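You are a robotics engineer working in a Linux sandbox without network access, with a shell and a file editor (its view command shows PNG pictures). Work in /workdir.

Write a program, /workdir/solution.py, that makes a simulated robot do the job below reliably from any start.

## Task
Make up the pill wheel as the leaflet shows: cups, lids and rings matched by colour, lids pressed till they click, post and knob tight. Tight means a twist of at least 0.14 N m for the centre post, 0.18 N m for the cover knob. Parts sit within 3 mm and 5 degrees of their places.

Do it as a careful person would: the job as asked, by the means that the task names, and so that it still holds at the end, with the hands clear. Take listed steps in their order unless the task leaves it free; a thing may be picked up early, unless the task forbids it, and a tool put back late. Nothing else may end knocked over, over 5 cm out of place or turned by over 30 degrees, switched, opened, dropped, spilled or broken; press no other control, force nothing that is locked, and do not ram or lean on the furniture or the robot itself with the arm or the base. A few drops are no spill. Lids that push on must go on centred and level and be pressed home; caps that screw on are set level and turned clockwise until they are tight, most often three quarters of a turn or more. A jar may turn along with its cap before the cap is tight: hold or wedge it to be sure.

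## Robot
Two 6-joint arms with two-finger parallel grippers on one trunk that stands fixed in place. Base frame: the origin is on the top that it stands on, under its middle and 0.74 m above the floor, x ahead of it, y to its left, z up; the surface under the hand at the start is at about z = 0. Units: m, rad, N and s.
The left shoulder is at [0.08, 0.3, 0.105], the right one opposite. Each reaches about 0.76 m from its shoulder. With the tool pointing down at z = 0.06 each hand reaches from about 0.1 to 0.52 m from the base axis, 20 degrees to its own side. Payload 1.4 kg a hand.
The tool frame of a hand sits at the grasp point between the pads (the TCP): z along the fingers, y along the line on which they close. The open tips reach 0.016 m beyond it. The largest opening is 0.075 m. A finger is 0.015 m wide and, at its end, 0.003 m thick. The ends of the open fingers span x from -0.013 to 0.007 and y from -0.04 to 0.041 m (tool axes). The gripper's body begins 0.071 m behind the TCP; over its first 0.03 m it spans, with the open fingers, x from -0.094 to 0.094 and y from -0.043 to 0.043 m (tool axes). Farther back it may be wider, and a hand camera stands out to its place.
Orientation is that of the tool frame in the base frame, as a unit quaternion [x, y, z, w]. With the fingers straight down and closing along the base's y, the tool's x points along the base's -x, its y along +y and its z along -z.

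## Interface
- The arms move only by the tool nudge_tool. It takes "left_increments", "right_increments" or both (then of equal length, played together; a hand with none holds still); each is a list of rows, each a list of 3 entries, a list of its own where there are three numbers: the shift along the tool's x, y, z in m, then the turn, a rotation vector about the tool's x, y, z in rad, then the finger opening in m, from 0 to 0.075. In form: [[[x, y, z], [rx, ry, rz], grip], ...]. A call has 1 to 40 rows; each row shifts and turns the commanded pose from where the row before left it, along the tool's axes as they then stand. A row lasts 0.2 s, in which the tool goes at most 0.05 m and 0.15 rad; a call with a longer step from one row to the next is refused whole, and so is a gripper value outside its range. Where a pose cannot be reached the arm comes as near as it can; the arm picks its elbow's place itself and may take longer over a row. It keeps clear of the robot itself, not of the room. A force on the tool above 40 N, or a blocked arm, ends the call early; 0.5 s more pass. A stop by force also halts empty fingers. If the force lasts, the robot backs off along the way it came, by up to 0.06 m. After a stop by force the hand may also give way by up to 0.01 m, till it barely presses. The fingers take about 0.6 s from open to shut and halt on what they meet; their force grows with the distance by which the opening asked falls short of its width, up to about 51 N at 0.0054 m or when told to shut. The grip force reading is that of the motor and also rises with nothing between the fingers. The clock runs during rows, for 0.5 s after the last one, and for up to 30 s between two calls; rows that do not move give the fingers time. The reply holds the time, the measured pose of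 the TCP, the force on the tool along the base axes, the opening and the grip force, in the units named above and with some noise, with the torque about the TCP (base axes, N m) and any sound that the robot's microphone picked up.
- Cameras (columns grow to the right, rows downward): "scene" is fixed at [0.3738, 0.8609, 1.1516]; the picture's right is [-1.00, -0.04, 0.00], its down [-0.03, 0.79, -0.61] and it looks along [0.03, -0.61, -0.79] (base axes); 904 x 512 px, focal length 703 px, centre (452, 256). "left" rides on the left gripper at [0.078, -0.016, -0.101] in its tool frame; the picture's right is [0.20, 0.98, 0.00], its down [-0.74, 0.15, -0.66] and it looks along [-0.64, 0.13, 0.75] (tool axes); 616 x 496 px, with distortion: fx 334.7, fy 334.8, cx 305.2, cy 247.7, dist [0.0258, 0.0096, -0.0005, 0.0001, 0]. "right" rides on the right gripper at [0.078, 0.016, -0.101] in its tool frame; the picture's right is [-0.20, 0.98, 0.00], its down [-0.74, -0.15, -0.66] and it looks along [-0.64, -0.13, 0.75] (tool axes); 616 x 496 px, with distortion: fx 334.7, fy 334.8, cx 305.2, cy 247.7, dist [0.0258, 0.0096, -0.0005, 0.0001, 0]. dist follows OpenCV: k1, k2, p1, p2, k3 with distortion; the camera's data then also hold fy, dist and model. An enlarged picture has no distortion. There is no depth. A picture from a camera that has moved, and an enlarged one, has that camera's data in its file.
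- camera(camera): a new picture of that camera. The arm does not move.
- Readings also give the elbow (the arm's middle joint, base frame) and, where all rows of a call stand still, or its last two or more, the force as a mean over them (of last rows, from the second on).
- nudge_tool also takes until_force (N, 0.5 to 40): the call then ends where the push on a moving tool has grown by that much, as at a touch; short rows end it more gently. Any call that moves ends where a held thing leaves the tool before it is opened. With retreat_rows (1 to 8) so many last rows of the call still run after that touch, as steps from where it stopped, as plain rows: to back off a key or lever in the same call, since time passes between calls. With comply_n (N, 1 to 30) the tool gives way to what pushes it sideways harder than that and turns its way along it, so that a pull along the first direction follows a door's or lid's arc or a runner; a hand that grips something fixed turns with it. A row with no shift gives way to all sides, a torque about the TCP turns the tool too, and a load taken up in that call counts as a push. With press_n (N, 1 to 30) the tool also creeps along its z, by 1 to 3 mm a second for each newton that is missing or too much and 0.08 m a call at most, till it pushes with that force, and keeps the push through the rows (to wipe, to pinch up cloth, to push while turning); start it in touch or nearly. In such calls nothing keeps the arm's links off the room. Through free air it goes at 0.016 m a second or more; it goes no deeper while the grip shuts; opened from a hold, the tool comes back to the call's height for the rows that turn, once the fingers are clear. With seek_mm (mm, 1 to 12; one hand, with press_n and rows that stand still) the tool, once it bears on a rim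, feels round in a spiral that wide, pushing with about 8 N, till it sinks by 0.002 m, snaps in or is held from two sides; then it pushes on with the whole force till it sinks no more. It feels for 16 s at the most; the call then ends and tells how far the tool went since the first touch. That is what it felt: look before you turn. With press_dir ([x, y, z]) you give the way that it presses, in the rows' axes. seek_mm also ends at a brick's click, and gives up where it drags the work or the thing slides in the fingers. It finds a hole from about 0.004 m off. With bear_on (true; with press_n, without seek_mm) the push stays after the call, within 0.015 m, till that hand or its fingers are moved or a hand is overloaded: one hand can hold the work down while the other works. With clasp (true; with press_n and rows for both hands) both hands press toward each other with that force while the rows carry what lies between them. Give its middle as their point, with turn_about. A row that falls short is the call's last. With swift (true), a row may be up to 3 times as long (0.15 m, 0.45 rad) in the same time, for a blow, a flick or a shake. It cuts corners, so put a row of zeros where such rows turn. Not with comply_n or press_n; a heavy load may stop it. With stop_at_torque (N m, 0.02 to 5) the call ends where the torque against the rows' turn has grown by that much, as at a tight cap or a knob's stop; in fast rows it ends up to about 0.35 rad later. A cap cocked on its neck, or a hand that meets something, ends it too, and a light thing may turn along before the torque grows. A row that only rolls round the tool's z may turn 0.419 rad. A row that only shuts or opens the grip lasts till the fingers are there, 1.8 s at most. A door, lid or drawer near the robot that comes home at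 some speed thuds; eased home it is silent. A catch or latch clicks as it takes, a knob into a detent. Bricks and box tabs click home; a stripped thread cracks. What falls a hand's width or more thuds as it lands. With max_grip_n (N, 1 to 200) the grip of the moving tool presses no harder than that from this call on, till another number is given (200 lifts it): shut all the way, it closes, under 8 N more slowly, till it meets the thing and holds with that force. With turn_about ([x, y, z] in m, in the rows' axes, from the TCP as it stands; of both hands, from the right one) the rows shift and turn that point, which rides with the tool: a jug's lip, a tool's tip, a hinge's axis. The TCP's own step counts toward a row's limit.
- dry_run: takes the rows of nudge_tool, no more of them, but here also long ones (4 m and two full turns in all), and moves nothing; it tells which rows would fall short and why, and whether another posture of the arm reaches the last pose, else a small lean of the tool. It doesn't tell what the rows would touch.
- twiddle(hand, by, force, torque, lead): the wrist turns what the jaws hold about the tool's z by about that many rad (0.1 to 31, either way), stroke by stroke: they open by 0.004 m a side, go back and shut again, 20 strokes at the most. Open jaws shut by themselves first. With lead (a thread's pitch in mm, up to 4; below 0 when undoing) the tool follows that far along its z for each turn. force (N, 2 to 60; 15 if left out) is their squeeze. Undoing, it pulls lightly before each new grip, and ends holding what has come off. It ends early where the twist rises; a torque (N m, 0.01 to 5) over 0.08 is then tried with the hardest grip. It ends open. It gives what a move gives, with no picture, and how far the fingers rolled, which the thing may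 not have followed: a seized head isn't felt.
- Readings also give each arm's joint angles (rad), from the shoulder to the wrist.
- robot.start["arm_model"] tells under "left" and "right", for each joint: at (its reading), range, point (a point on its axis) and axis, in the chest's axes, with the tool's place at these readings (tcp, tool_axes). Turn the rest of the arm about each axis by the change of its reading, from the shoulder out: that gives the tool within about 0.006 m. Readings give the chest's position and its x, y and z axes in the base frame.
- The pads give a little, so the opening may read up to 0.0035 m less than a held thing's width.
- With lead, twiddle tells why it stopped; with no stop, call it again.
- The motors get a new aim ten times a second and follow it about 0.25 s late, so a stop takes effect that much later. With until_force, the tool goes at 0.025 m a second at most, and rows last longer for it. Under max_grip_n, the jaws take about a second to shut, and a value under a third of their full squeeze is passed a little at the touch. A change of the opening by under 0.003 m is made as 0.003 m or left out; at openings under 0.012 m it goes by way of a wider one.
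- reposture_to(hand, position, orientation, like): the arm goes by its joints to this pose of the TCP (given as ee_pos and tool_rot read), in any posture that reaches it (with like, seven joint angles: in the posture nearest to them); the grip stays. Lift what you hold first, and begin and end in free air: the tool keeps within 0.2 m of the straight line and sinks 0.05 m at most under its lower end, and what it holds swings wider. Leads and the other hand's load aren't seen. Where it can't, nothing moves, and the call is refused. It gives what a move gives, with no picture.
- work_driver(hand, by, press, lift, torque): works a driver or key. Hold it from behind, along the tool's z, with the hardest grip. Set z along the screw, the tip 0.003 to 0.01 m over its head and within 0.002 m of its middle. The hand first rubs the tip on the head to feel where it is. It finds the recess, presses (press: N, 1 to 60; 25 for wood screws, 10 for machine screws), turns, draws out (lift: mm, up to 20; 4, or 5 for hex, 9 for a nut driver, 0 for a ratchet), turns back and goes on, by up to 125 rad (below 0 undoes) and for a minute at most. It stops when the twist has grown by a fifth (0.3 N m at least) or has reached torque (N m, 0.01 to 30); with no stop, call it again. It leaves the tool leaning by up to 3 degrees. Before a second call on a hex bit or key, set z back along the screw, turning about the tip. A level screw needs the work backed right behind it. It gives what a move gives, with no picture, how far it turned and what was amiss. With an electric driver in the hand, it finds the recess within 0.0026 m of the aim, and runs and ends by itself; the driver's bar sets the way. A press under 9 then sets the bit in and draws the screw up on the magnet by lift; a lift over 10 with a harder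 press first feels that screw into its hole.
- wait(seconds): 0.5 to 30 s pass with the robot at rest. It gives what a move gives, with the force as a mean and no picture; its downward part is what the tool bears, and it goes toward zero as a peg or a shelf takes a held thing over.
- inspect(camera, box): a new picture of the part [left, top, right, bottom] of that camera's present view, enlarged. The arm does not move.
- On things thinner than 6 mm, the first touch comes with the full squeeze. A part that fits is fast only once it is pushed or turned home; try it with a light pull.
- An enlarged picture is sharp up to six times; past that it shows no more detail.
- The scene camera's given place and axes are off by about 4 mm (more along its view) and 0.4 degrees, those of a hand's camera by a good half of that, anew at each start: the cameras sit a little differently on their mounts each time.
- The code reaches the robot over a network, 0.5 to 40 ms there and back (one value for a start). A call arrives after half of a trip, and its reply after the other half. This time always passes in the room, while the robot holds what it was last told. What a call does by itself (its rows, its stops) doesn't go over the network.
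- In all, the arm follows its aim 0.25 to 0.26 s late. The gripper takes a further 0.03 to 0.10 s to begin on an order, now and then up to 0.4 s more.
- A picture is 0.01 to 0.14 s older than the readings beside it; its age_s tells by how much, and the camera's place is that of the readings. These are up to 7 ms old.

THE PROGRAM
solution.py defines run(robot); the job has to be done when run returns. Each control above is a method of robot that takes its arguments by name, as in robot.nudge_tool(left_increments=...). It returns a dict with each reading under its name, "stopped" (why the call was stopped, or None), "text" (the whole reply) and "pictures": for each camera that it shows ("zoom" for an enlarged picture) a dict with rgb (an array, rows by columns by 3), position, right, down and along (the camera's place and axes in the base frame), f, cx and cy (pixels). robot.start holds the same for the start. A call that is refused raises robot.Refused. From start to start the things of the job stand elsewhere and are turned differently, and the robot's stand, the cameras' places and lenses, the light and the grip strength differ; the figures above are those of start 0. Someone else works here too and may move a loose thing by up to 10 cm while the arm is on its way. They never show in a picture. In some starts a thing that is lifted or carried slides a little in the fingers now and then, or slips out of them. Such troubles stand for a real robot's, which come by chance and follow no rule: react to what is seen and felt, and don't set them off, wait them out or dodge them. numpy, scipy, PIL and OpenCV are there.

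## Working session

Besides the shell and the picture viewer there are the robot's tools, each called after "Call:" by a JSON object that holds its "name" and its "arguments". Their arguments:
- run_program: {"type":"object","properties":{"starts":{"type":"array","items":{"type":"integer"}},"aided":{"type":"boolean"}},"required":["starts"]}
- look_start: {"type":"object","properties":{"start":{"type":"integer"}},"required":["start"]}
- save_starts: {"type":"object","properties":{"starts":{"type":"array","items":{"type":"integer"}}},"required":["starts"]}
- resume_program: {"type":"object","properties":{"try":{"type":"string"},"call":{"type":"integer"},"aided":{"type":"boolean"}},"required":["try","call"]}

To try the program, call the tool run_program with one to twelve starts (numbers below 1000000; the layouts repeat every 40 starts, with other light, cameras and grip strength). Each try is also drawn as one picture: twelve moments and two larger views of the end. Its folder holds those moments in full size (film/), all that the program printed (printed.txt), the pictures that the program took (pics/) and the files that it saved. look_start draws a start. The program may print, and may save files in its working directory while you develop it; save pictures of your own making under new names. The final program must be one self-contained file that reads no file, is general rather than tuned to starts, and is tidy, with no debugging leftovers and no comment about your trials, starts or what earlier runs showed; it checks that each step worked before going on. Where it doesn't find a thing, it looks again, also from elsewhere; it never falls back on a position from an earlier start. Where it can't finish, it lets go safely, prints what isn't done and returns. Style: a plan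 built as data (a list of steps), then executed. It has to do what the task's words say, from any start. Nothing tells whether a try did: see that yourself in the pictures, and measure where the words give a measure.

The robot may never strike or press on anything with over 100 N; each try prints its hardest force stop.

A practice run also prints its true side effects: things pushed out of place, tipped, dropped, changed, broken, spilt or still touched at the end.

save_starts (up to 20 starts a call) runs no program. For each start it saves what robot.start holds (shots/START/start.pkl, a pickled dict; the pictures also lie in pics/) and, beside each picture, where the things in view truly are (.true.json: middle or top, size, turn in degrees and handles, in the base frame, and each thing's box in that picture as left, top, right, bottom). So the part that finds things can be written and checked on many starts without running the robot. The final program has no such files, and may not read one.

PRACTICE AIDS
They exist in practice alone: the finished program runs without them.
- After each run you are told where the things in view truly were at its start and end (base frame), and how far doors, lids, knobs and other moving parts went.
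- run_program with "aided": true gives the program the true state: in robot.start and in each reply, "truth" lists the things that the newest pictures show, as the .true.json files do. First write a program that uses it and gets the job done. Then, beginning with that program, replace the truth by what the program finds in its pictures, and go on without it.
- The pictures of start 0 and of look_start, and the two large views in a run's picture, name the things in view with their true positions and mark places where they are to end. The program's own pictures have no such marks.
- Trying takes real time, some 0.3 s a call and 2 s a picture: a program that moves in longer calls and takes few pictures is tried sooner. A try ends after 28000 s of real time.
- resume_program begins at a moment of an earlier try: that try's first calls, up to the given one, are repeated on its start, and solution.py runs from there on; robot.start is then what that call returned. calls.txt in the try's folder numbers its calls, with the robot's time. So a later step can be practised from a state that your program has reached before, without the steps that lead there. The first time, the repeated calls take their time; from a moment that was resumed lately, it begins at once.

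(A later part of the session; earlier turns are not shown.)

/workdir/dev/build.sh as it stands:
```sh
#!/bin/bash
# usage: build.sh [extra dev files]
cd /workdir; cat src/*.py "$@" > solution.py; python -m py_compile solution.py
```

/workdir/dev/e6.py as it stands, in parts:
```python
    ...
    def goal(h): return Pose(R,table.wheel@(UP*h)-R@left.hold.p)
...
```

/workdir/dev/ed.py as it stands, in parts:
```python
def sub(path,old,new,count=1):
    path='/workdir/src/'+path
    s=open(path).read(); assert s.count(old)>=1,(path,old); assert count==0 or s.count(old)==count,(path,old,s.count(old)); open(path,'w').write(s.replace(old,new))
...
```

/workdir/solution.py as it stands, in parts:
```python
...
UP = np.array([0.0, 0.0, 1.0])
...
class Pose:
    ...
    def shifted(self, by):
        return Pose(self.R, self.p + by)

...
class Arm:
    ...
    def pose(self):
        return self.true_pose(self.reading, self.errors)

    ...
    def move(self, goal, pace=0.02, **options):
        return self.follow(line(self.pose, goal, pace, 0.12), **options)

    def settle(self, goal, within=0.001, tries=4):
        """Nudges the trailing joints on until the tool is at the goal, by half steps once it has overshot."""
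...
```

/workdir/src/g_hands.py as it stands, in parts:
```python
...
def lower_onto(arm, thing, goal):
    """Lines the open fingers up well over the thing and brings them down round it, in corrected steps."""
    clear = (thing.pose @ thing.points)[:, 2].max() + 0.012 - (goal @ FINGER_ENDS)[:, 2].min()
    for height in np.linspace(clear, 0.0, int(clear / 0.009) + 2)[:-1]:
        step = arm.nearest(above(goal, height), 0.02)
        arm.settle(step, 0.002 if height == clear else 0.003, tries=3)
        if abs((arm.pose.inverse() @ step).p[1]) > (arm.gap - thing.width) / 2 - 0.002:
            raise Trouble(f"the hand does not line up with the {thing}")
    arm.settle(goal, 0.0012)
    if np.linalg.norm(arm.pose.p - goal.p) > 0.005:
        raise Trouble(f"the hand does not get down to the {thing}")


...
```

```bash
cd /workdir && cat src/e_survey.py src/f_sight.py
```

```text
# ---------------------------------------------------------------- finding things

CELL = 0.004
GRID = np.stack(np.meshgrid(np.arange(-0.2, 0.92, CELL), np.arange(-0.56, 0.8, CELL), [0.0], indexing="ij"), -1)[:, :, 0]
RANGE_ERROR = {"cup": 0.014, "lid": 0.008, "knob": 0.03, "post": 0.035, "cover": 0.015}  # of a distance told by size


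def page_points(across, upward):
    return np.array([[-rise * np.sin(PAGE_LEAN), side, rise * np.cos(PAGE_LEAN)] for side in across for rise in upward])


def in_plain_sight(table, view, leaflet=True):
    """A mask of the picture without the arms and the leaflet."""
    balls = np.vstack([part for arm in table.arms for part in arm_balls(arm, arm.pose, arm.gap)]
                      + [[*arm.root[:2], height, 0.04] for arm in table.arms for height in (0.02, 0.06)])
    free = 1 - view.covered(balls[balls[:, 3] > 0.015] * [1, 1, 1, 1.2])
    if leaflet and table.leaflet is not None:
        page = table.leaflet @ page_points(np.linspace(-0.51, 0.51, 9) * PAGE_WIDTH, np.linspace(0, PAGE_HEIGHT, 7))
        ahead = [point for point in page if view.scale(point) < view.focal[0] / 0.04]
        if len(ahead) > 2:
            cv2.fillConvexPoly(free, cv2.convexHull(view.project(ahead).astype(np.int32)), 0)
    return free


def from_above(view, image, height):
    """The picture, laid out on the table's grid at that height."""
    return sample(image, view.project(GRID + UP * height))


def disc(radius):
    cells = np.arange(-int(radius / CELL), int(radius / CELL) + 1) * CELL
    return (np.hypot(*np.meshgrid(cells, cells)) <= radius).astype(np.float32)


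def mean_round(image, radius):
    return cv2.filter2D(image, -1, disc(radius) / disc(radius).sum(), borderType=cv2.BORDER_CONSTANT)


def find_leaflet(table, view):
    """Fits the leaning page to the paper white in the picture."""
    free = in_plain_sight(table, view, leaflet=False)
    paper = cv2.GaussianBlur(view.mask("paper") * free, (0, 0), 1.5)
    across, upward = np.linspace(-0.5, 0.5, 15) * (PAGE_WIDTH - 0.016), np.linspace(0.008, PAGE_HEIGHT - 0.008, 9)
    page = page_points(across, upward)
    border = np.vstack([page_points(across, (-0.012, PAGE_HEIGHT + 0.012)), page_points(np.array([-0.5, 0.5]) * (PAGE_WIDTH + 0.024), upward)])

    def share(points, poses):
        cos, sin = np.cos(poses[:, 2:]), np.sin(poses[:, 2:])
        x, y, z = points.T
        pixels = view.project(np.stack([poses[:, :1] + cos * x - sin * y, poses[:, 1:2] + sin * x + cos * y, z + 0 * cos], -1))
        return sample(paper, pixels).sum(1) / (sample(free, pixels).sum(1) + 0.15 * len(points))

    poses = np.array(list(itertools.product(np.arange(0.15, 0.9, 0.04), np.arange(-0.5, 0.55, 0.05), np.pi + np.arange(-1.4, 1.5, 0.2))))
    around = np.array(list(itertools.product((-1, 0, 1), repeat=3))) * [0.02, 0.025, 0.1]
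    poses = poses[np.argsort(share(border, poses) - 2 * share(page, poses))[:60]]
    for shrink in (1.0, 1.0, 0.5, 0.5, 0.25, 0.25, 0.12, 0.12):
        trials = (poses[:, None] + shrink * around).reshape(-1, 3)
        scores = (share(page, trials) - share(border, trials)).reshape(len(poses), -1)
        poses += shrink * around[scores.argmax(1)]
    x, y, yaw = poses[scores.max(1).argmax()]
    if scores.max() > 0.3:
        table.leaflet = standing([x, y, 0.0], yaw)


def find_wheel(table, eye, view):
    """Looks for the seven colours in their circle; tells whether they were found."""
    free = in_plain_sight(table, view)
    heights = {paint: (points[:, 2].max() + RING[1][1]) / 2 for paint, points in wheel_solids(table)}
    maps = [np.minimum(mean_round(from_above(view, view.mask(paint) * free, height), 0.026), 0.12) for paint, height in heights.items()]
    deck = mean_round(from_above(view, view.mask("paper") * free, DECK), DISC[0][0])
    options = []
    for yaw in np.radians(np.arange(0, 360, 6)):
        offsets = [np.round(turn(UP * yaw) @ ring_place(colour) / CELL).astype(int)[:2] for colour in COLOURS]
        votes = 0.6 * deck + sum(np.roll(found, -offset, (0, 1)) for found, offset in zip(maps, offsets))
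        options.append((votes.max(), yaw, np.argmax(votes)))
    votes, yaw, cell = max(options)
    if votes < 0.4:
        return False
    guess = standing(GRID.reshape(-1, 3)[cell], yaw)
    close = eye.look(guess.p, 0.13)
    for slack in (0.014, 0.01, 0.005):
        guess, share = fit(close, wheel_solids(table), guess, np.array([slack, slack, 0.0004]), np.array([1e-4, 1e-4, 0.15]))
    if share > 0.3:
        table.move_wheel(guess)
    return share > 0.3


def level_scene(table):
    """The wheel's size tells how far off it is; corrects the scene camera's pose till the wheel stands on the table there."""
    scene = table.scene
    if not find_wheel(table, scene, scene.look()):
        return
    view, pose = scene.look(table.wheel.p, 0.13), table.wheel
    for _ in range(8):
        pose, share = fit(view, wheel_solids(table), pose, 0.007, np.array([1e-4, 1e-4, 0.05]))
    if share > 0.55:
        ray = pose.p - scene.given.p
        scene.given = Pose(turn(np.cross(UP, ray) * pose.p[2] / (ray @ ray)), pose.p * [1, 1, 0]) @ scene.given.shifted(-pose.p)
        table.move_wheel(pose.shifted(-UP * pose.p))


def candidates(table, view, free, thing):
    """Places where the picture has a patch of the thing's colour and size that nothing else accounts for."""
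    def patches(floor):
        found = from_above(view, view.mask(thing.paint) * free, floor + BULK[thing.kind][0][2] / 2)
        return mean_round(found, radius) - 0.8 * mean_round(found, 2.2 * radius)

    def within(reach, place):
        return np.linalg.norm(GRID[..., :2] - place[:2], axis=2) < reach

    radius = 0.02 if thing.kind == "post" else thing.radius
    score, floors = patches(0.0), np.zeros(GRID.shape[:2])
    taken = [(0.02, other.middle) for other in table.standing_things() if other is not thing and other.paint == thing.paint]
    taken += [(COVER_RADIUS, other.middle) for other in table.standing_things() if other is table.cover is not thing]
    taken += [(0.105, table.wheel.p)] if table.wheel is not None else []
    for reach, place in taken + [(fixture[2] + 0.01, fixture) for fixture in table.fixtures]:
        score[within(reach, place)] = 0
    if table.cover.fitted:
        roof, height = within(COVER_RADIUS, table.cover.pose.p), table.cover.pose.p[2] + COVER_ROOF
        score[roof], floors[roof] = patches(height)[roof], height
    places = []
    while score.max() > 0.3 and len(places) < 4:
        places.append(GRID.reshape(-1, 3)[np.argmax(score)] + UP * floors.flat[np.argmax(score)])
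        score[within(2 * radius, places[-1])] = 0
    return places


def lying(thing, middle, yaw):
    """The pose of the thing on its side, with its axis toward yaw."""
    axes = turn(UP * yaw) @ turn([0, np.pi / 2, 0])
    return Pose(axes, np.array([middle[0], middle[1], thing.width / 2]) - axes @ thing.points.mean(0))


def locate(view, thing, guess, slack, sway=1e-4, hidden_by=()):
    """The pose of a thing close to the guess, and the share of its outline that is seen there."""
    if thing.kind == "cover":
        return match_edges(view, COLOURLESS["cover"], guess, np.max(slack), 0.0)
    return fit(view, [(thing.paint, thing.points)], guess, slack, sway, hidden_by)


def pinpoint(view, thing, guess, hidden_by=()):
    """Locates a thing that rests at the guess's height, though it may be a centimetre or two from it."""
    slack, sway = 0.03 if thing.kind == "cover" else 0.018, np.array([1e-4, 1e-4, 1e-4 if guess.tilt < 0.4 else 0.22])
    if thing.kind in COLOURLESS:
        pose, share = match_edges(view, COLOURLESS[thing.kind], guess, slack, sway)
    else:
        pose, score = match(view, thing.paint, thing.points, guess, slack)
        pose, share = locate(view, thing, pose, 0.005, sway, hidden_by) if score > 0.3 else (guess, 0.0)
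    middle = thing.points.mean(0)
    distance = np.linalg.norm(pose @ middle - view.pose.p)
    ray, back = (pose @ middle - view.pose.p) / distance, guess @ middle - pose @ middle
    # The distance is told by the thing's size, by the height at which it rests, and by the guess.
    shifts = (0.0, back[2] / min(ray[2], -0.05), back @ ray)
    spreads = np.array([RANGE_ERROR[thing.kind] * distance, 0.002 / ray[2], slack / 2])
    return pose.shifted(ray * np.average(shifts, weights=spreads ** -2)), share


def looks_hollow(view, pose, top):
    inner = view.project(pose @ rims(((0.004, top), (0.007, top), (0.01, top))))
    rim = view.project(pose @ rims(((0.0142, top),)))
    return np.median(sample(view.val, inner)) < 0.85 * np.median(sample(view.val, rim))


def readings(view, thing, place):
    """The ways in which the patch at this place could be the thing, best first: how well each fits, and the pose."""
    pose, share = pinpoint(view, thing, standing(place))
    if thing.kind in ("cup", "lid") and looks_hollow(view, pose, SHAPES[thing.kind][-1][1]) != (thing.kind == "cup"):
        share -= 0.25
    found = [(share, pose)]
    if thing.kind == "post" or thing.kind == "cup" and share < 0.8:
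        found += [pinpoint(view, thing, lying(thing, place, yaw))[::-1] for yaw in np.radians(np.arange(0, 360, 22.5))]
    return sorted(found, key=lambda pair: -pair[0])


def survey(table, eye):
    """Takes a picture and finds in it what is missing, or no longer where it was."""
    view = eye.look()
    if table.wheel is None:
        find_wheel(table, eye, view)
    free = in_plain_sight(table, view)
    loose = [thing for thing in table.things if not thing.fitted and all(arm.load is not thing for arm in table.arms)]
    scores = {}
    for thing in loose:
        places = candidates(table, view, free, thing)
        if thing.pose is not None:
            if any(span(place, thing.middle) < thing.radius + 0.004 for place in places) and thing is not table.cover:
                continue
            places = [place for place in places if 0.02 < span(place, thing.middle) < 0.14]
        for place in places:
            close = eye.look(place + thing.points.mean(0), 0.06 if thing is table.cover else 0.05)
            alike = [other for other in table.things if other.paint == thing.paint]
            (score, pose), seen = max(((readings(close, other, place)[0], other) for other in alike), key=lambda pair: pair[0][0])
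            score -= 0.04 * sum(span(place, missed) < 0.05 for missed in seen.missed_at)
            if seen in loose and score > scores.get(seen, 0.7 if seen.kind in ("cup", "lid") else 0.52):
                seen.pose, scores[seen] = pose, score
            if scores.get(thing, 0.0) > 0.68:
                break
    table.ground += [thing.pose.p[:2].tolist() for thing in scores]


# ---------------------------------------------------------------- the hands' cameras

def fingertip(side, gap):
    """The last 16 mm of a finger, in the tool's axes."""
    corners = np.array([(6.2, 0.3, 16), (6.2, 3.1, 16), (-4.8, 0.3, 16), (-4.8, 3.1, 16),
                        (6.2, 0.8, 0), (6.2, 6.5, 0), (-20.5, 0.8, 0), (-20.5, 3.6, 0)]) / 1000
    return (corners + [0, gap / 2, 0]) * [1, side, 1]


def wheel_solids(table):
    """The coloured parts of the wheel as far as it is made up. They look pale through the cover."""
    solids = [(colour, rims(RING, ring_place(colour))) for colour in COLOURS]
    solids += [(thing.paint, thing.points + table.seat(thing))
               for thing in table.things if thing.fitted and thing.kind in ("cup", "lid")]
    veiled = table.cover.fitted or any(arm.load is table.cover for arm in table.arms)
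    return [("pale " + paint if veiled else paint, points) for paint, points in solids]


def look_alikes(table, view, thing):
    """Outlines of the parts of the wheel that lie under the thing and have its colour."""
    top = (thing.points + table.seat(thing))[:, 2].max()
    return [silhouette(view, table.wheel, points)[1] for paint, points in wheel_solids(table)
            if paint == thing.paint and points[:, 2].max() < top - 0.001]


def landmarks(table):
    """Loose things of bright colour whose places are known."""
    return [thing for thing in table.standing_things() if thing.kind in ("cup", "lid") and thing.upright and not thing.fitted]


def swivel_to_landmarks(view, table):
    """Turns the camera's pose till the colours in the picture lie on the landmarks."""
    marks = [(thing.paint, thing.middle) for thing in landmarks(table)]
    if table.wheel is not None:
        marks += [(colour, table.wheel @ (ring_place(colour) + UP * DECK)) for colour in COLOURS]
    reach, votes = 60, 0.0
    for paint, place in marks:
        if view.shows(place):
            blurred = cv2.GaussianBlur(view.mask(paint), (0, 0), min(40.0, 0.014 * view.scale(place)))
            padded = cv2.copyMakeBorder(blurred, *[reach] * 4, cv2.BORDER_CONSTANT, value=0)
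            votes = votes + cv2.getRectSubPix(padded, (2 * reach + 1,) * 2, tuple(view.project(place) + reach))
    if np.max(votes) > 0:
        down, right = (np.array(np.unravel_index(np.argmax(votes), votes.shape)) - reach) / view.focal[::-1]
        view.pose = view.pose @ Pose(turn([0.9 * down, -0.9 * right, 0]), np.zeros(3))


def sightings(view, table):
    """Landmarks in the picture: place on the table, place in the camera's axes, and the worth of that distance."""
    swivel_to_landmarks(view, table)
    found = []
    if table.wheel is not None and view.shows(table.wheel.p):
        pose, share = fit(view, wheel_solids(table), table.wheel, 0.012, 0.06)
        if share > 0.5:
            found += [(table.wheel @ spot, pose @ spot, 1.0) for spot in (ring_place(colour) + UP * DECK for colour in COLOURS)]
    for thing in landmarks(table):
        if view.shows(thing.middle, 0.025) and view.scale(thing.middle) > 900:
            guess, score = match(view, thing.paint, thing.points, thing.pose, 0.02)
            pose, share = fit(view, [(thing.paint, thing.points)], guess, 0.006, 1e-4)
            if score > 0.6 and share > 0.7:
                found.append((thing.middle, pose @ thing.points.mean(0), 0.25))
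    return [(place, view.pose.inverse() @ seen, worth) for place, seen, worth in found]


def mount_offset(arm, view):
    """Where the open fingertips show in the picture, against where they should."""
    guess = view.pose @ arm.lens(arm.errors).inverse()
    pose, share = fit(view, [("dark", fingertip(side, arm.opening)) for side in (-1, 1)], guess, 0.004, 1e-4)
    return (guess.inverse() @ pose).p if share > 0.5 else None


def solve_errors(arm, records):
    def misses(errors):
        parts = [errors / ERROR_SPREAD]
        for reading, places, seen, worth in records:
            miss = (arm.true_pose(reading, errors) @ arm.lens(errors)).inverse() @ places - seen
            rays = seen / np.linalg.norm(seen, axis=1, keepdims=True)
            miss -= rays * (miss * rays).sum(1, keepdims=True) * (1 - worth[:, None])
            parts.append(miss.ravel() / 0.0012)
        return np.concatenate(parts)

    solution = least_squares(misses, arm.errors, loss="soft_l1", x_scale=ERROR_SPREAD, max_nfev=25)
    arm.errors = solution.x
    return float(np.median(np.abs(solution.fun[len(ERROR_SPREAD):]))) * 0.0012


def vantage(table, arm, place, pitch, lean, roll, distances=(0.115, 0.15)):
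    """A pose from which the hand's camera has the place well in view, or None."""
    room = Room(table, arm)
    swing = bearing(place - arm.root)
    for back, short in itertools.product(distances, (0.0, 0.04, -0.04, 0.08)):
        axes = wrist_axes(swing, pitch, lean, roll) @ FINGERS_DOWN
        pose = Pose(axes, place - short * heading(swing) - axes @ [-0.015, 0, back])
        sight = np.linspace([*arm.mount.p, 0.0], [*(pose.inverse() @ place), 0.02], 24)[6:]
        unhidden = not arm.calibrated or gap_to_balls(sight, hand_balls(WIDE_OPEN, arm.sign)) > 0
        if unhidden and arm.reserve(pose) > 0.05 and room.at(pose, WIDE_OPEN) > 0.035 and passable(table, arm, pose):
            return pose
    return None


def calibrate(table, arm, centres):
    """Looks at the landmarks round one of the centres from several sides, and finds what the readings are off by."""
    postures = [(0.1, 0, 0), (0.1, 0, -0.8), (0.15, 0, -1.6), (0.15, 0.45, -1.5), (0.65, 0, 0), (0.15, -0.45, 1.5),
                (0.15, 0, 1.6), (0.1, 0, 0.8), (0.35, 0.3, 0.3), (0.35, -0.3, -0.3)]
    records, scatter = [], 1.0
    arm.jaws(WIDE_OPEN)
    offsets = []
    for posture in postures:
        pose = next(filter(None, (vantage(table, arm, centre, *posture) for centre in centres)), None)
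        if pose is None:
            continue
        travel(table, arm, pose)
        view = arm.look()
        offset = mount_offset(arm, view)
        if offset is not None:
            offsets.append(arm.mount_shift - offset)
            arm.mount_shift = np.median(offsets, axis=0)
        found = sightings(view, table)
        if found:
            records.append((arm.reading, *(np.array(column) for column in zip(*found))))
            scatter = solve_errors(arm, records)
    if len(records) < 3 or scatter > 0.003 or not offsets:
        raise Trouble(f"the {arm.side} arm could not be calibrated")
    arm.calibrated = True


def lookouts(table, place, distances):
    """Takes a hand to one pose after another from which its camera sees the place."""
    for arm in sorted(table.arms, key=lambda arm: span(arm.root, place) - 0.15 * arm.sign):
        for roll in (0.0, 0.8, -0.8) if arm.calibrated else ():
            poses = (vantage(table, arm, place, pitch, 0.0, roll, distances) for pitch in (0.0, 0.3, 0.55, 0.8))
            pose = next((pose for pose in poses if pose is not None), None)
            if pose is not None:
                arm.gap = WIDE_OPEN
                travel(table, arm, pose)
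                yield arm


def search(table, found, near):
    """Looks round until found() holds: with the scene camera, then with the hands' cameras from place to place."""
    survey(table, table.scene)
    if found():
        return True
    for arm in table.arms:
        park(table, arm)
    survey(table, table.scene)
    places = [np.array([x, y, 0.0]) for x in (0.08, 0.23, 0.42, 0.62) for y in (-0.3, -0.08, 0.13, 0.34, 0.55)]
    for place in [near * [1, 1, 0]] + sorted(places, key=lambda place: span(place, near)):
        for arm in itertools.islice(lookouts(table, place, (0.16, 0.2, 0.25)), 2):
            survey(table, arm)
            if found():
                return True
    return False


def examine(table, thing):
    """Looks at the thing from near by until it is plain whether it stands, or which way it lies."""
    for arm in lookouts(table, thing.middle, (0.11, 0.15)):
        found = readings(arm.look(thing.middle, 0.055), thing, thing.middle * [1, 1, 0])
        score, best = found[0]
        if score > 0.5 and all(score - other > 0.08 for other, rival in found if rival.R[:, 2] @ best.R[:, 2] < 0.5):
            thing.pose = best
            return
        if score < 0.3:
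            break
    table.lose(thing)
    raise Trouble(f"the {thing} is not where it was")


def track_wheel(table, arm):
    """Finds the wheel anew in the hand's picture, near where it was; tells whether that worked."""
    view = arm.look()
    hidden = [] if arm.load is None else [silhouette(view, arm.pose @ arm.hold, arm.load.points)[1]]
    level = standing(table.wheel.p, bearing(table.wheel.R[:, 0]))
    pose, share = fit(view, wheel_solids(table), level, 0.008, np.array([0.008, 0.008, 0.08]), hidden)
    if share > 0.35:
        table.move_wheel(pose)
    return share > 0.35


def refind_wheel(table, arm):
    """Finds the wheel after it has been moved."""
    if not any(find_wheel(table, eye, eye.look()) for eye in (arm, table.scene)):
        table.lose_wheel()
        raise Trouble("the wheel is not where it was")


def confirm_wheel(table, arm):
    if not track_wheel(table, arm):
        refind_wheel(table, arm)
        raise Trouble("the wheel has been moved")
```

```bash
cd /workdir && cp -r src old/src_062 && cat dev/ed.py | head -30 && python - <<'E'
import sys
sys.path.insert(0,'dev')
from ed import *
sub('g_hands.py','''    arm.settle(goal, 0.0012)
    if np.linalg.norm''','''    arm.settle(goal, 0.0012)
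    if arm.pose.p[2] > goal.p[2] + 0.0015:
        arm.move(arm.pose.shifted(UP * (goal.p - arm.pose.p)))
    if np.linalg.norm''')
E
dev/build.sh && wc -l solution.py && grep -n "print(" solution.py && cat src/d_table.py
```

```text
def sub(path,old,new,count=1):
    path='/workdir/src/'+path
    s=open(path).read(); assert s.count(old)>=1,(path,old); assert count==0 or s.count(old)==count,(path,old,s.count(old)); open(path,'w').write(s.replace(old,new))
def between(path,start,end,new):
    path='/workdir/src/'+path
    s=open(path).read(); i=s.index(start); j=len(s) if end is None else s.index(end,i); open(path,'w').write(s[:i]+new+s[j:])
1835 solution.py
1804:                print(f"{aim}: {trouble}")
1835:    print("Not done: " + ", ".join(aim for _, _, aim in undone) if undone else "The pill wheel is made up.")
# ---------------------------------------------------------------- the table and the room on it

BULK = {  # radius, bottom and top of the cylinders that enclose each kind of thing
    "cup": ((0.0175, 0.0, 0.028),), "lid": ((0.018, 0.0, 0.011),), "knob": ((0.015, 0.0, 0.018),),
    "post": ((0.013, 0.0, POST_BODY), (0.01, POST_BODY, POST_TOP)),
    "cover": ((COVER_RADIUS, 0.0, COVER_ROOF), (0.017, COVER_ROOF, 0.057)),
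}
PAGE_WIDTH, PAGE_HEIGHT, PAGE_LEAN = 0.42, 0.297, 0.49
WALL_BEHIND_PAGE = 0.22
LEDGE_HEIGHT, LEDGE_DEPTH = 0.37, 0.035  # on the wall
TUCKED = 0.21  # from an arm's foot to its wrist
FIXTURES = np.array([[0, 0, 0.05, 0.04], [0, 0, 0.04, 0.1]]  # x, y, radius, top: the mast's foot and the arms' feet
                    + [[0.06, y, 0.045, 0.15] for y in (-0.3, 0.3)]
                    + [[0.06 + x, y + side, 0.024, 0.012] for y in (-0.3, 0.3) for x in (-0.016, 0.016)
                       for side in (-0.08, -0.05, 0.05, 0.08)])
MAST = np.array([[-0.35 * rise, 0, 0.08 + rise, 0.025] for rise in np.arange(0.02, 0.45, 0.025)])


@dataclass(eq=False)
class Thing:
    """A loose part. Its pose has the origin in the middle of its underside, and z along its axis."""
    kind: str
    paint: str
    pose: Pose = None
    fitted: bool = False
    tried: tuple = ()  # arms and tool axes with which taking it has failed
    missed_at: tuple = ()  # places where it was thought to be, and was not

    def __str__(self):
        return f"{self.paint} {self.kind}" if self.kind in ("cup", "lid") else self.kind

    @cached_property
    def points(self):
        return rims(SHAPES[self.kind])

    @property
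    def middle(self):
        return self.pose @ self.points.mean(0)

    @property
    def upright(self):
        return self.pose.tilt < 0.4

    @property
    def radius(self):
        return BULK[self.kind][0][0]

    @property
    def least_share(self):
        """How much of its outline has to be seen. The grey post stands out little."""
        return 0.35 if self.kind == "post" else 0.5

    @property
    def width(self):
        """Where the fingers take it."""
        return 2 * max(radius for radius, _ in SHAPES[self.kind])

    def pillars(self, pose):
        if pose.tilt < 0.4:
            return [[*pose.p[:2], radius, pose.p[2] + top] for radius, _, top in BULK[self.kind]]
        discs = [(pose @ (UP * height), radius) for radius, bottom, top in BULK[self.kind]
                 for height in np.linspace(bottom, top, 4)]
        return [[*middle[:2], radius, middle[2] + radius] for middle, radius in discs]

    @cached_property
    def shell(self):
        """Points that stand for the thing while it is carried."""
        circles = [(radius, height) for radius, bottom, top in BULK[self.kind] for height in (bottom, top)]
        circles += [(radius, 0.0) for radius in np.arange(0.01, self.radius - 0.01, 0.02)]
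        return rims(circles, count=32 if self.kind == "cover" else 8)


@lru_cache(maxsize=64)
def hand_balls(gap, sign):
    """Spheres that fill the fingers, the gripper and its camera: x, y, z in the tool's axes, and radius."""
    balls = []
    for z in (0.0145, 0.008, 0.0, -0.01, -0.022, -0.036, -0.052):
        radius = np.interp(z, (-0.06, -0.04, -0.02, 0.0, 0.016), (0.013, 0.011, 0.0065, 0.003, 0.0015))
        first, last = 0.007 - radius, z - 0.021 + 1.4 * radius
        for x in np.linspace(first, last, int((first - last) / max(1.3 * radius, 0.005)) + 2):
            balls += [[x, side * (gap / 2 + radius), z, radius] for side in (-1, 1)]
    balls += [[x, side * (gap / 2 + y), -0.06, 0.011] for x in (-0.087, -0.068, -0.003) for y in (0.008, 0.022) for side in (-1, 1)]
    balls += [[x, y, -0.085, 0.02] for x in (-0.076, -0.044, -0.012) for y in (-0.025, 0.0, 0.025)]
    balls += [[-0.044, 0, z, 0.033] for z in (-0.11, -0.14)]
    balls += [[0.03, -0.006 * sign, -0.12, 0.01], [0.055, -0.011 * sign, -0.115, 0.01], [0.084, -0.017 * sign, -0.109, 0.0185]]
    return np.array(balls)


def arm_balls(arm, pose, gap):
    """Spheres for the hand, for wrist and forearm, and for the upper arm."""
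    hand = hand_balls(round(gap, 3), arm.sign)
    joints = joints_for(arm.root, pose)
    shoulder, elbow, cuff, wrist = linkage(arm.root, joints)[0]
    ahead = np.cross(wrist - cuff, np.cross(heading(joints[0]), UP)) / -WRIST_LINK
    fore = [wrist, wrist + 0.055 * ahead] + [cuff + (elbow - cuff) * part for part in np.linspace(0, 1, 6)]
    upper = [shoulder + (elbow - shoulder) * part for part in np.linspace(0, 1, 7)]
    return (np.column_stack([pose @ hand[:, :3], hand[:, 3]]),
            np.column_stack([fore, np.full(len(fore), 0.038)]), np.column_stack([upper, np.full(len(upper), 0.033)]))


def gap_to_pillars(balls, pillars):
    if not len(pillars):
        return 1.0
    aside = np.linalg.norm(balls[:, None, :2] - pillars[:, :2], axis=2) - pillars[:, 2]
    above = balls[:, None, 2] - pillars[:, 3]
    distance = np.hypot(np.maximum(aside, 0), np.maximum(above, 0)) + np.minimum(np.maximum(aside, above), 0)
    return float((distance - balls[:, 3:]).min())


def gap_to_balls(balls, others):
    return float((np.linalg.norm(balls[:, None, :3] - others[:, :3], axis=2) - balls[:, 3:] - others[:, 3]).min())


class Table:
    """What is known to stand on the table."""

    def __init__(self, robot):
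        self.robot = robot
        self.left, self.right = self.arms = Arm(robot, "left"), Arm(robot, "right")
        links = [linkage(arm.root, joints_for(arm.root, arm.reading))[0] for arm in self.arms]
        self.scene = Camera(robot, "scene", np.vstack([np.linspace(*ends[k:k + 2], 60)[18:42] for ends in links for k in (0, 1)]))
        self.wheel = None  # its x points to the red ring
        self.leaflet = None  # origin in the middle of the page's lower edge, x out of the page
        self.last_seen = np.array([0.35, 0.15, 0.0])  # where a search begins
        self.ground = FIXTURES[:, :2].tolist()  # places known to lie on the table
        self.post, self.cover, self.knob = Thing("post", "grey"), Thing("cover", "clear"), Thing("knob", "teal")
        self.cups = {colour: Thing("cup", colour) for colour in COLOURS}
        self.lids = {colour: Thing("lid", colour) for colour in COLOURS}
        self.things = [self.post, *self.cups.values(), *self.lids.values(), self.cover, self.knob]

    def seat(self, thing):
        """Where the thing belongs, in the wheel's axes."""
        centre = ring_place(thing.paint) if thing.kind in ("cup", "lid") else np.zeros(3)
        return centre + UP * SEAT_HEIGHTS[thing.kind]

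    def move_wheel(self, pose):
        for thing in self.things:
            if thing.fitted:
                thing.pose = standing(pose @ self.seat(thing))
        self.wheel = pose

    def lose(self, thing):
        thing.missed_at += (thing.middle,)
        self.last_seen, thing.pose, thing.tried = thing.pose.p, None, ()

    def lose_wheel(self):
        self.last_seen, self.wheel = self.wheel.p, None

    def standing_things(self):
        held = [arm.load for arm in self.arms]
        return [thing for thing in self.things if thing.pose is not None and thing not in held]

    def on_wheel(self, place):
        return self.wheel is not None and span(place, self.wheel.p) < DISC[0][0]

    def missing(self):
        return [thing for thing in self.things if thing.pose is None]

    def other(self, arm):
        return self.right if arm is self.left else self.left

    @property
    def fixtures(self):
        """The robot's own feet, where the calibration has found them to stand."""
        return FIXTURES + np.append(self.left.errors[6:8], (0, 0))

    def pillars(self, without=None):
        pillars = [pillar for thing in self.standing_things() if thing is not without for pillar in thing.pillars(thing.pose)]
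        if self.wheel is not None:
            x, y, z = self.wheel.p
            pillars += [[x, y, 0.1, z + DECK], [x, y, 0.004, z + STUD_TOP]]
            pillars += [[*(self.wheel @ ring_place(colour))[:2], RING[1][0], z + RING[1][1]] for colour in COLOURS]
        return np.array(pillars + self.fixtures.tolist())

    def gap_to_leaflet(self, balls):
        if self.leaflet is None:
            return 1.0
        x, y, z = (self.leaflet.inverse() @ balls[:, :3]).T
        beyond = np.array([x * np.cos(PAGE_LEAN) + z * np.sin(PAGE_LEAN), np.abs(y) - PAGE_WIDTH / 2,
                           z - PAGE_HEIGHT * np.cos(PAGE_LEAN)])
        page = np.linalg.norm(np.maximum(beyond, 0), axis=0) + np.minimum(beyond.max(0), 0)
        wall = x + WALL_BEHIND_PAGE - np.clip(z + balls[:, 3] - LEDGE_HEIGHT, 0, LEDGE_DEPTH)
        return float((np.minimum(page, wall) - balls[:, 3]).min())


def berth(table, arm):
    """Where the arm waits: out to its own side, as far as the wall allows."""
    poses = [from_polar(arm.root, [swing * arm.sign, radius, 0.14, 0, 0, 0]) for radius in (0.29, TUCKED) for swing in (1.5, 1.9)]
    return max(poses, key=lambda pose: min(table.gap_to_leaflet(np.vstack(arm_balls(arm, pose, WIDE_OPEN))), 0.06))


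class Room:
    """Tells how much room one arm has at a pose, among the things as they stand now.

    The other arm counts as waiting at its berth, with a wide margin, unless the room is for a move right now.
    """

    def __init__(self, table, arm, target=None, target_pose=None, right_now=False, floor=0.0):
        self.table, self.arm, self.floor, other = table, arm, floor, table.other(arm)
        self.pillars = table.pillars(without=target)
        self.aimed_at = np.array([])
        if target_pose is not None:
            self.aimed_at = np.array(target.pillars(target_pose))
            self.floor = min((target_pose @ target.shell)[:, 2].min(), 0.008)
        self.balls = np.vstack([MAST, *arm_balls(other, other.pose if right_now else berth(table, other), other.gap)])
        self.balls[:, 3] += 0.0 if right_now else 0.025
        self.own_margin = 0.012 if right_now else 0.025

    def at(self, pose, gap, carried=None):
        hand, fore, upper = arm_balls(self.arm, pose, gap)
        if carried is not None:
            hand = np.vstack([hand, np.column_stack([pose @ carried, np.zeros(len(carried))])])
        moving = np.vstack([hand, fore])
        # The table and the thing aimed at are well known, so the hand may come nearer to them.
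        known = min((moving[:, 2] - moving[:, 3]).min() - self.floor, gap_to_pillars(moving, self.aimed_at))
        return min(3 * known + 0.006, gap_to_pillars(moving, self.pillars), gap_to_balls(np.vstack([moving, upper]), self.balls),
                   gap_to_balls(np.vstack([hand, fore[:2]]), upper) - self.own_margin, self.table.gap_to_leaflet(moving))


def routes(table, arm, goal):
    """Paths to the goal, best first: up as far as needed, round the arm's foot, drawn in if need be, and down."""
    room = Room(table, arm, right_now=True)
    carried = None if arm.load is None else arm.hold @ arm.load.shell
    wanted = 0.025 if arm.calibrated else 0.04
    ends = [(pose.p, room.at(pose, arm.gap, carried) - 0.003) for pose in (arm.pose, goal)]
    start, end = (to_polar(arm.root, pose) for pose in (arm.pose, goal))
    hanging = 0.016 if carried is None else max(pose.p[2] - (pose @ carried)[:, 2].min() for pose in (arm.pose, goal))
    lowest = hanging + (POST_TOP + 0.02 if table.missing() else 0.05)
    tight = []
    detours = itertools.product((0.6, 0.32, 0.24, 0.18), np.arange(lowest, 0.22, 0.02))
    for tucked, height in sorted(detours, key=lambda detour: detour[1] - 0.2 * detour[0]):
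        corners = [start.copy() for _ in range(3)] + [end.copy() for _ in range(3)]
        for index in (1, 2, 3, 4):
            corners[index][2] = max(corners[index][2], height)
        for index in (2, 3):
            corners[index][1] = min(corners[index][1], tucked)
        path = []
        for a, b in zip(corners, corners[1:]):
            count = int(np.ceil(np.linalg.norm((b - a) / [0.03 / max(a[1], b[1], 0.25), 0.03, 0.025, 0.11, 0.11, 0.135])))
            path += [arm.nearest(from_polar(arm.root, a + (b - a) * k / count)) for k in range(1, count + 1)]
        spare = min((room.at(pose, arm.gap, carried) - min(wanted, *(had + 0.25 * span(pose.p, place) for place, had in ends))
                     for pose in path), default=0.0)
        if spare >= 0:
            yield path
        elif spare >= 0.008 - wanted:
            tight.append((spare, path))
    yield from (path for _, path in sorted(tight, key=lambda option: -option[0]))


def passable(table, arm, goal, drop=0.0):
    """Whether the hand gets to the goal, the last stretch straight down, without meeting the robot itself."""
    park(table, table.other(arm))
    leeway = [goal.shifted(0.003 * (heading(angle) - UP)) for angle in np.arange(0, 6, 1.5)]
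    paths = routes(table, arm, arm.nearest(above(goal, drop)))
    return any(arm.keeps_clear(path + leeway) for path in itertools.islice(paths, 0, 5, 2))


def travel(table, arm, goal):
    """Takes the hand to the goal, or as near as it reaches, with the other arm out of the way."""
    park(table, table.other(arm))
    go(table, arm, goal)


def go(table, arm, goal):
    goal = arm.nearest(goal)
    for _ in range(4):
        path = next(filter(arm.keeps_clear, routes(table, arm, goal)), None) or next(routes(table, arm, goal), None)
        if path is None:
            raise Trouble(f"the {arm.side} arm has no free way")
        arm.follow(path)
        if np.linalg.norm(arm.pose.p - goal.p) < 0.025 and np.linalg.norm(turn_vector(arm.pose.R @ goal.R.T)) < 0.15:
            return
    raise Trouble(f"the {arm.side} arm falls short")


def park(table, arm):
    if span(arm.pose.p, berth(table, arm).p) > 0.06:
        go(table, arm, berth(table, arm))
```

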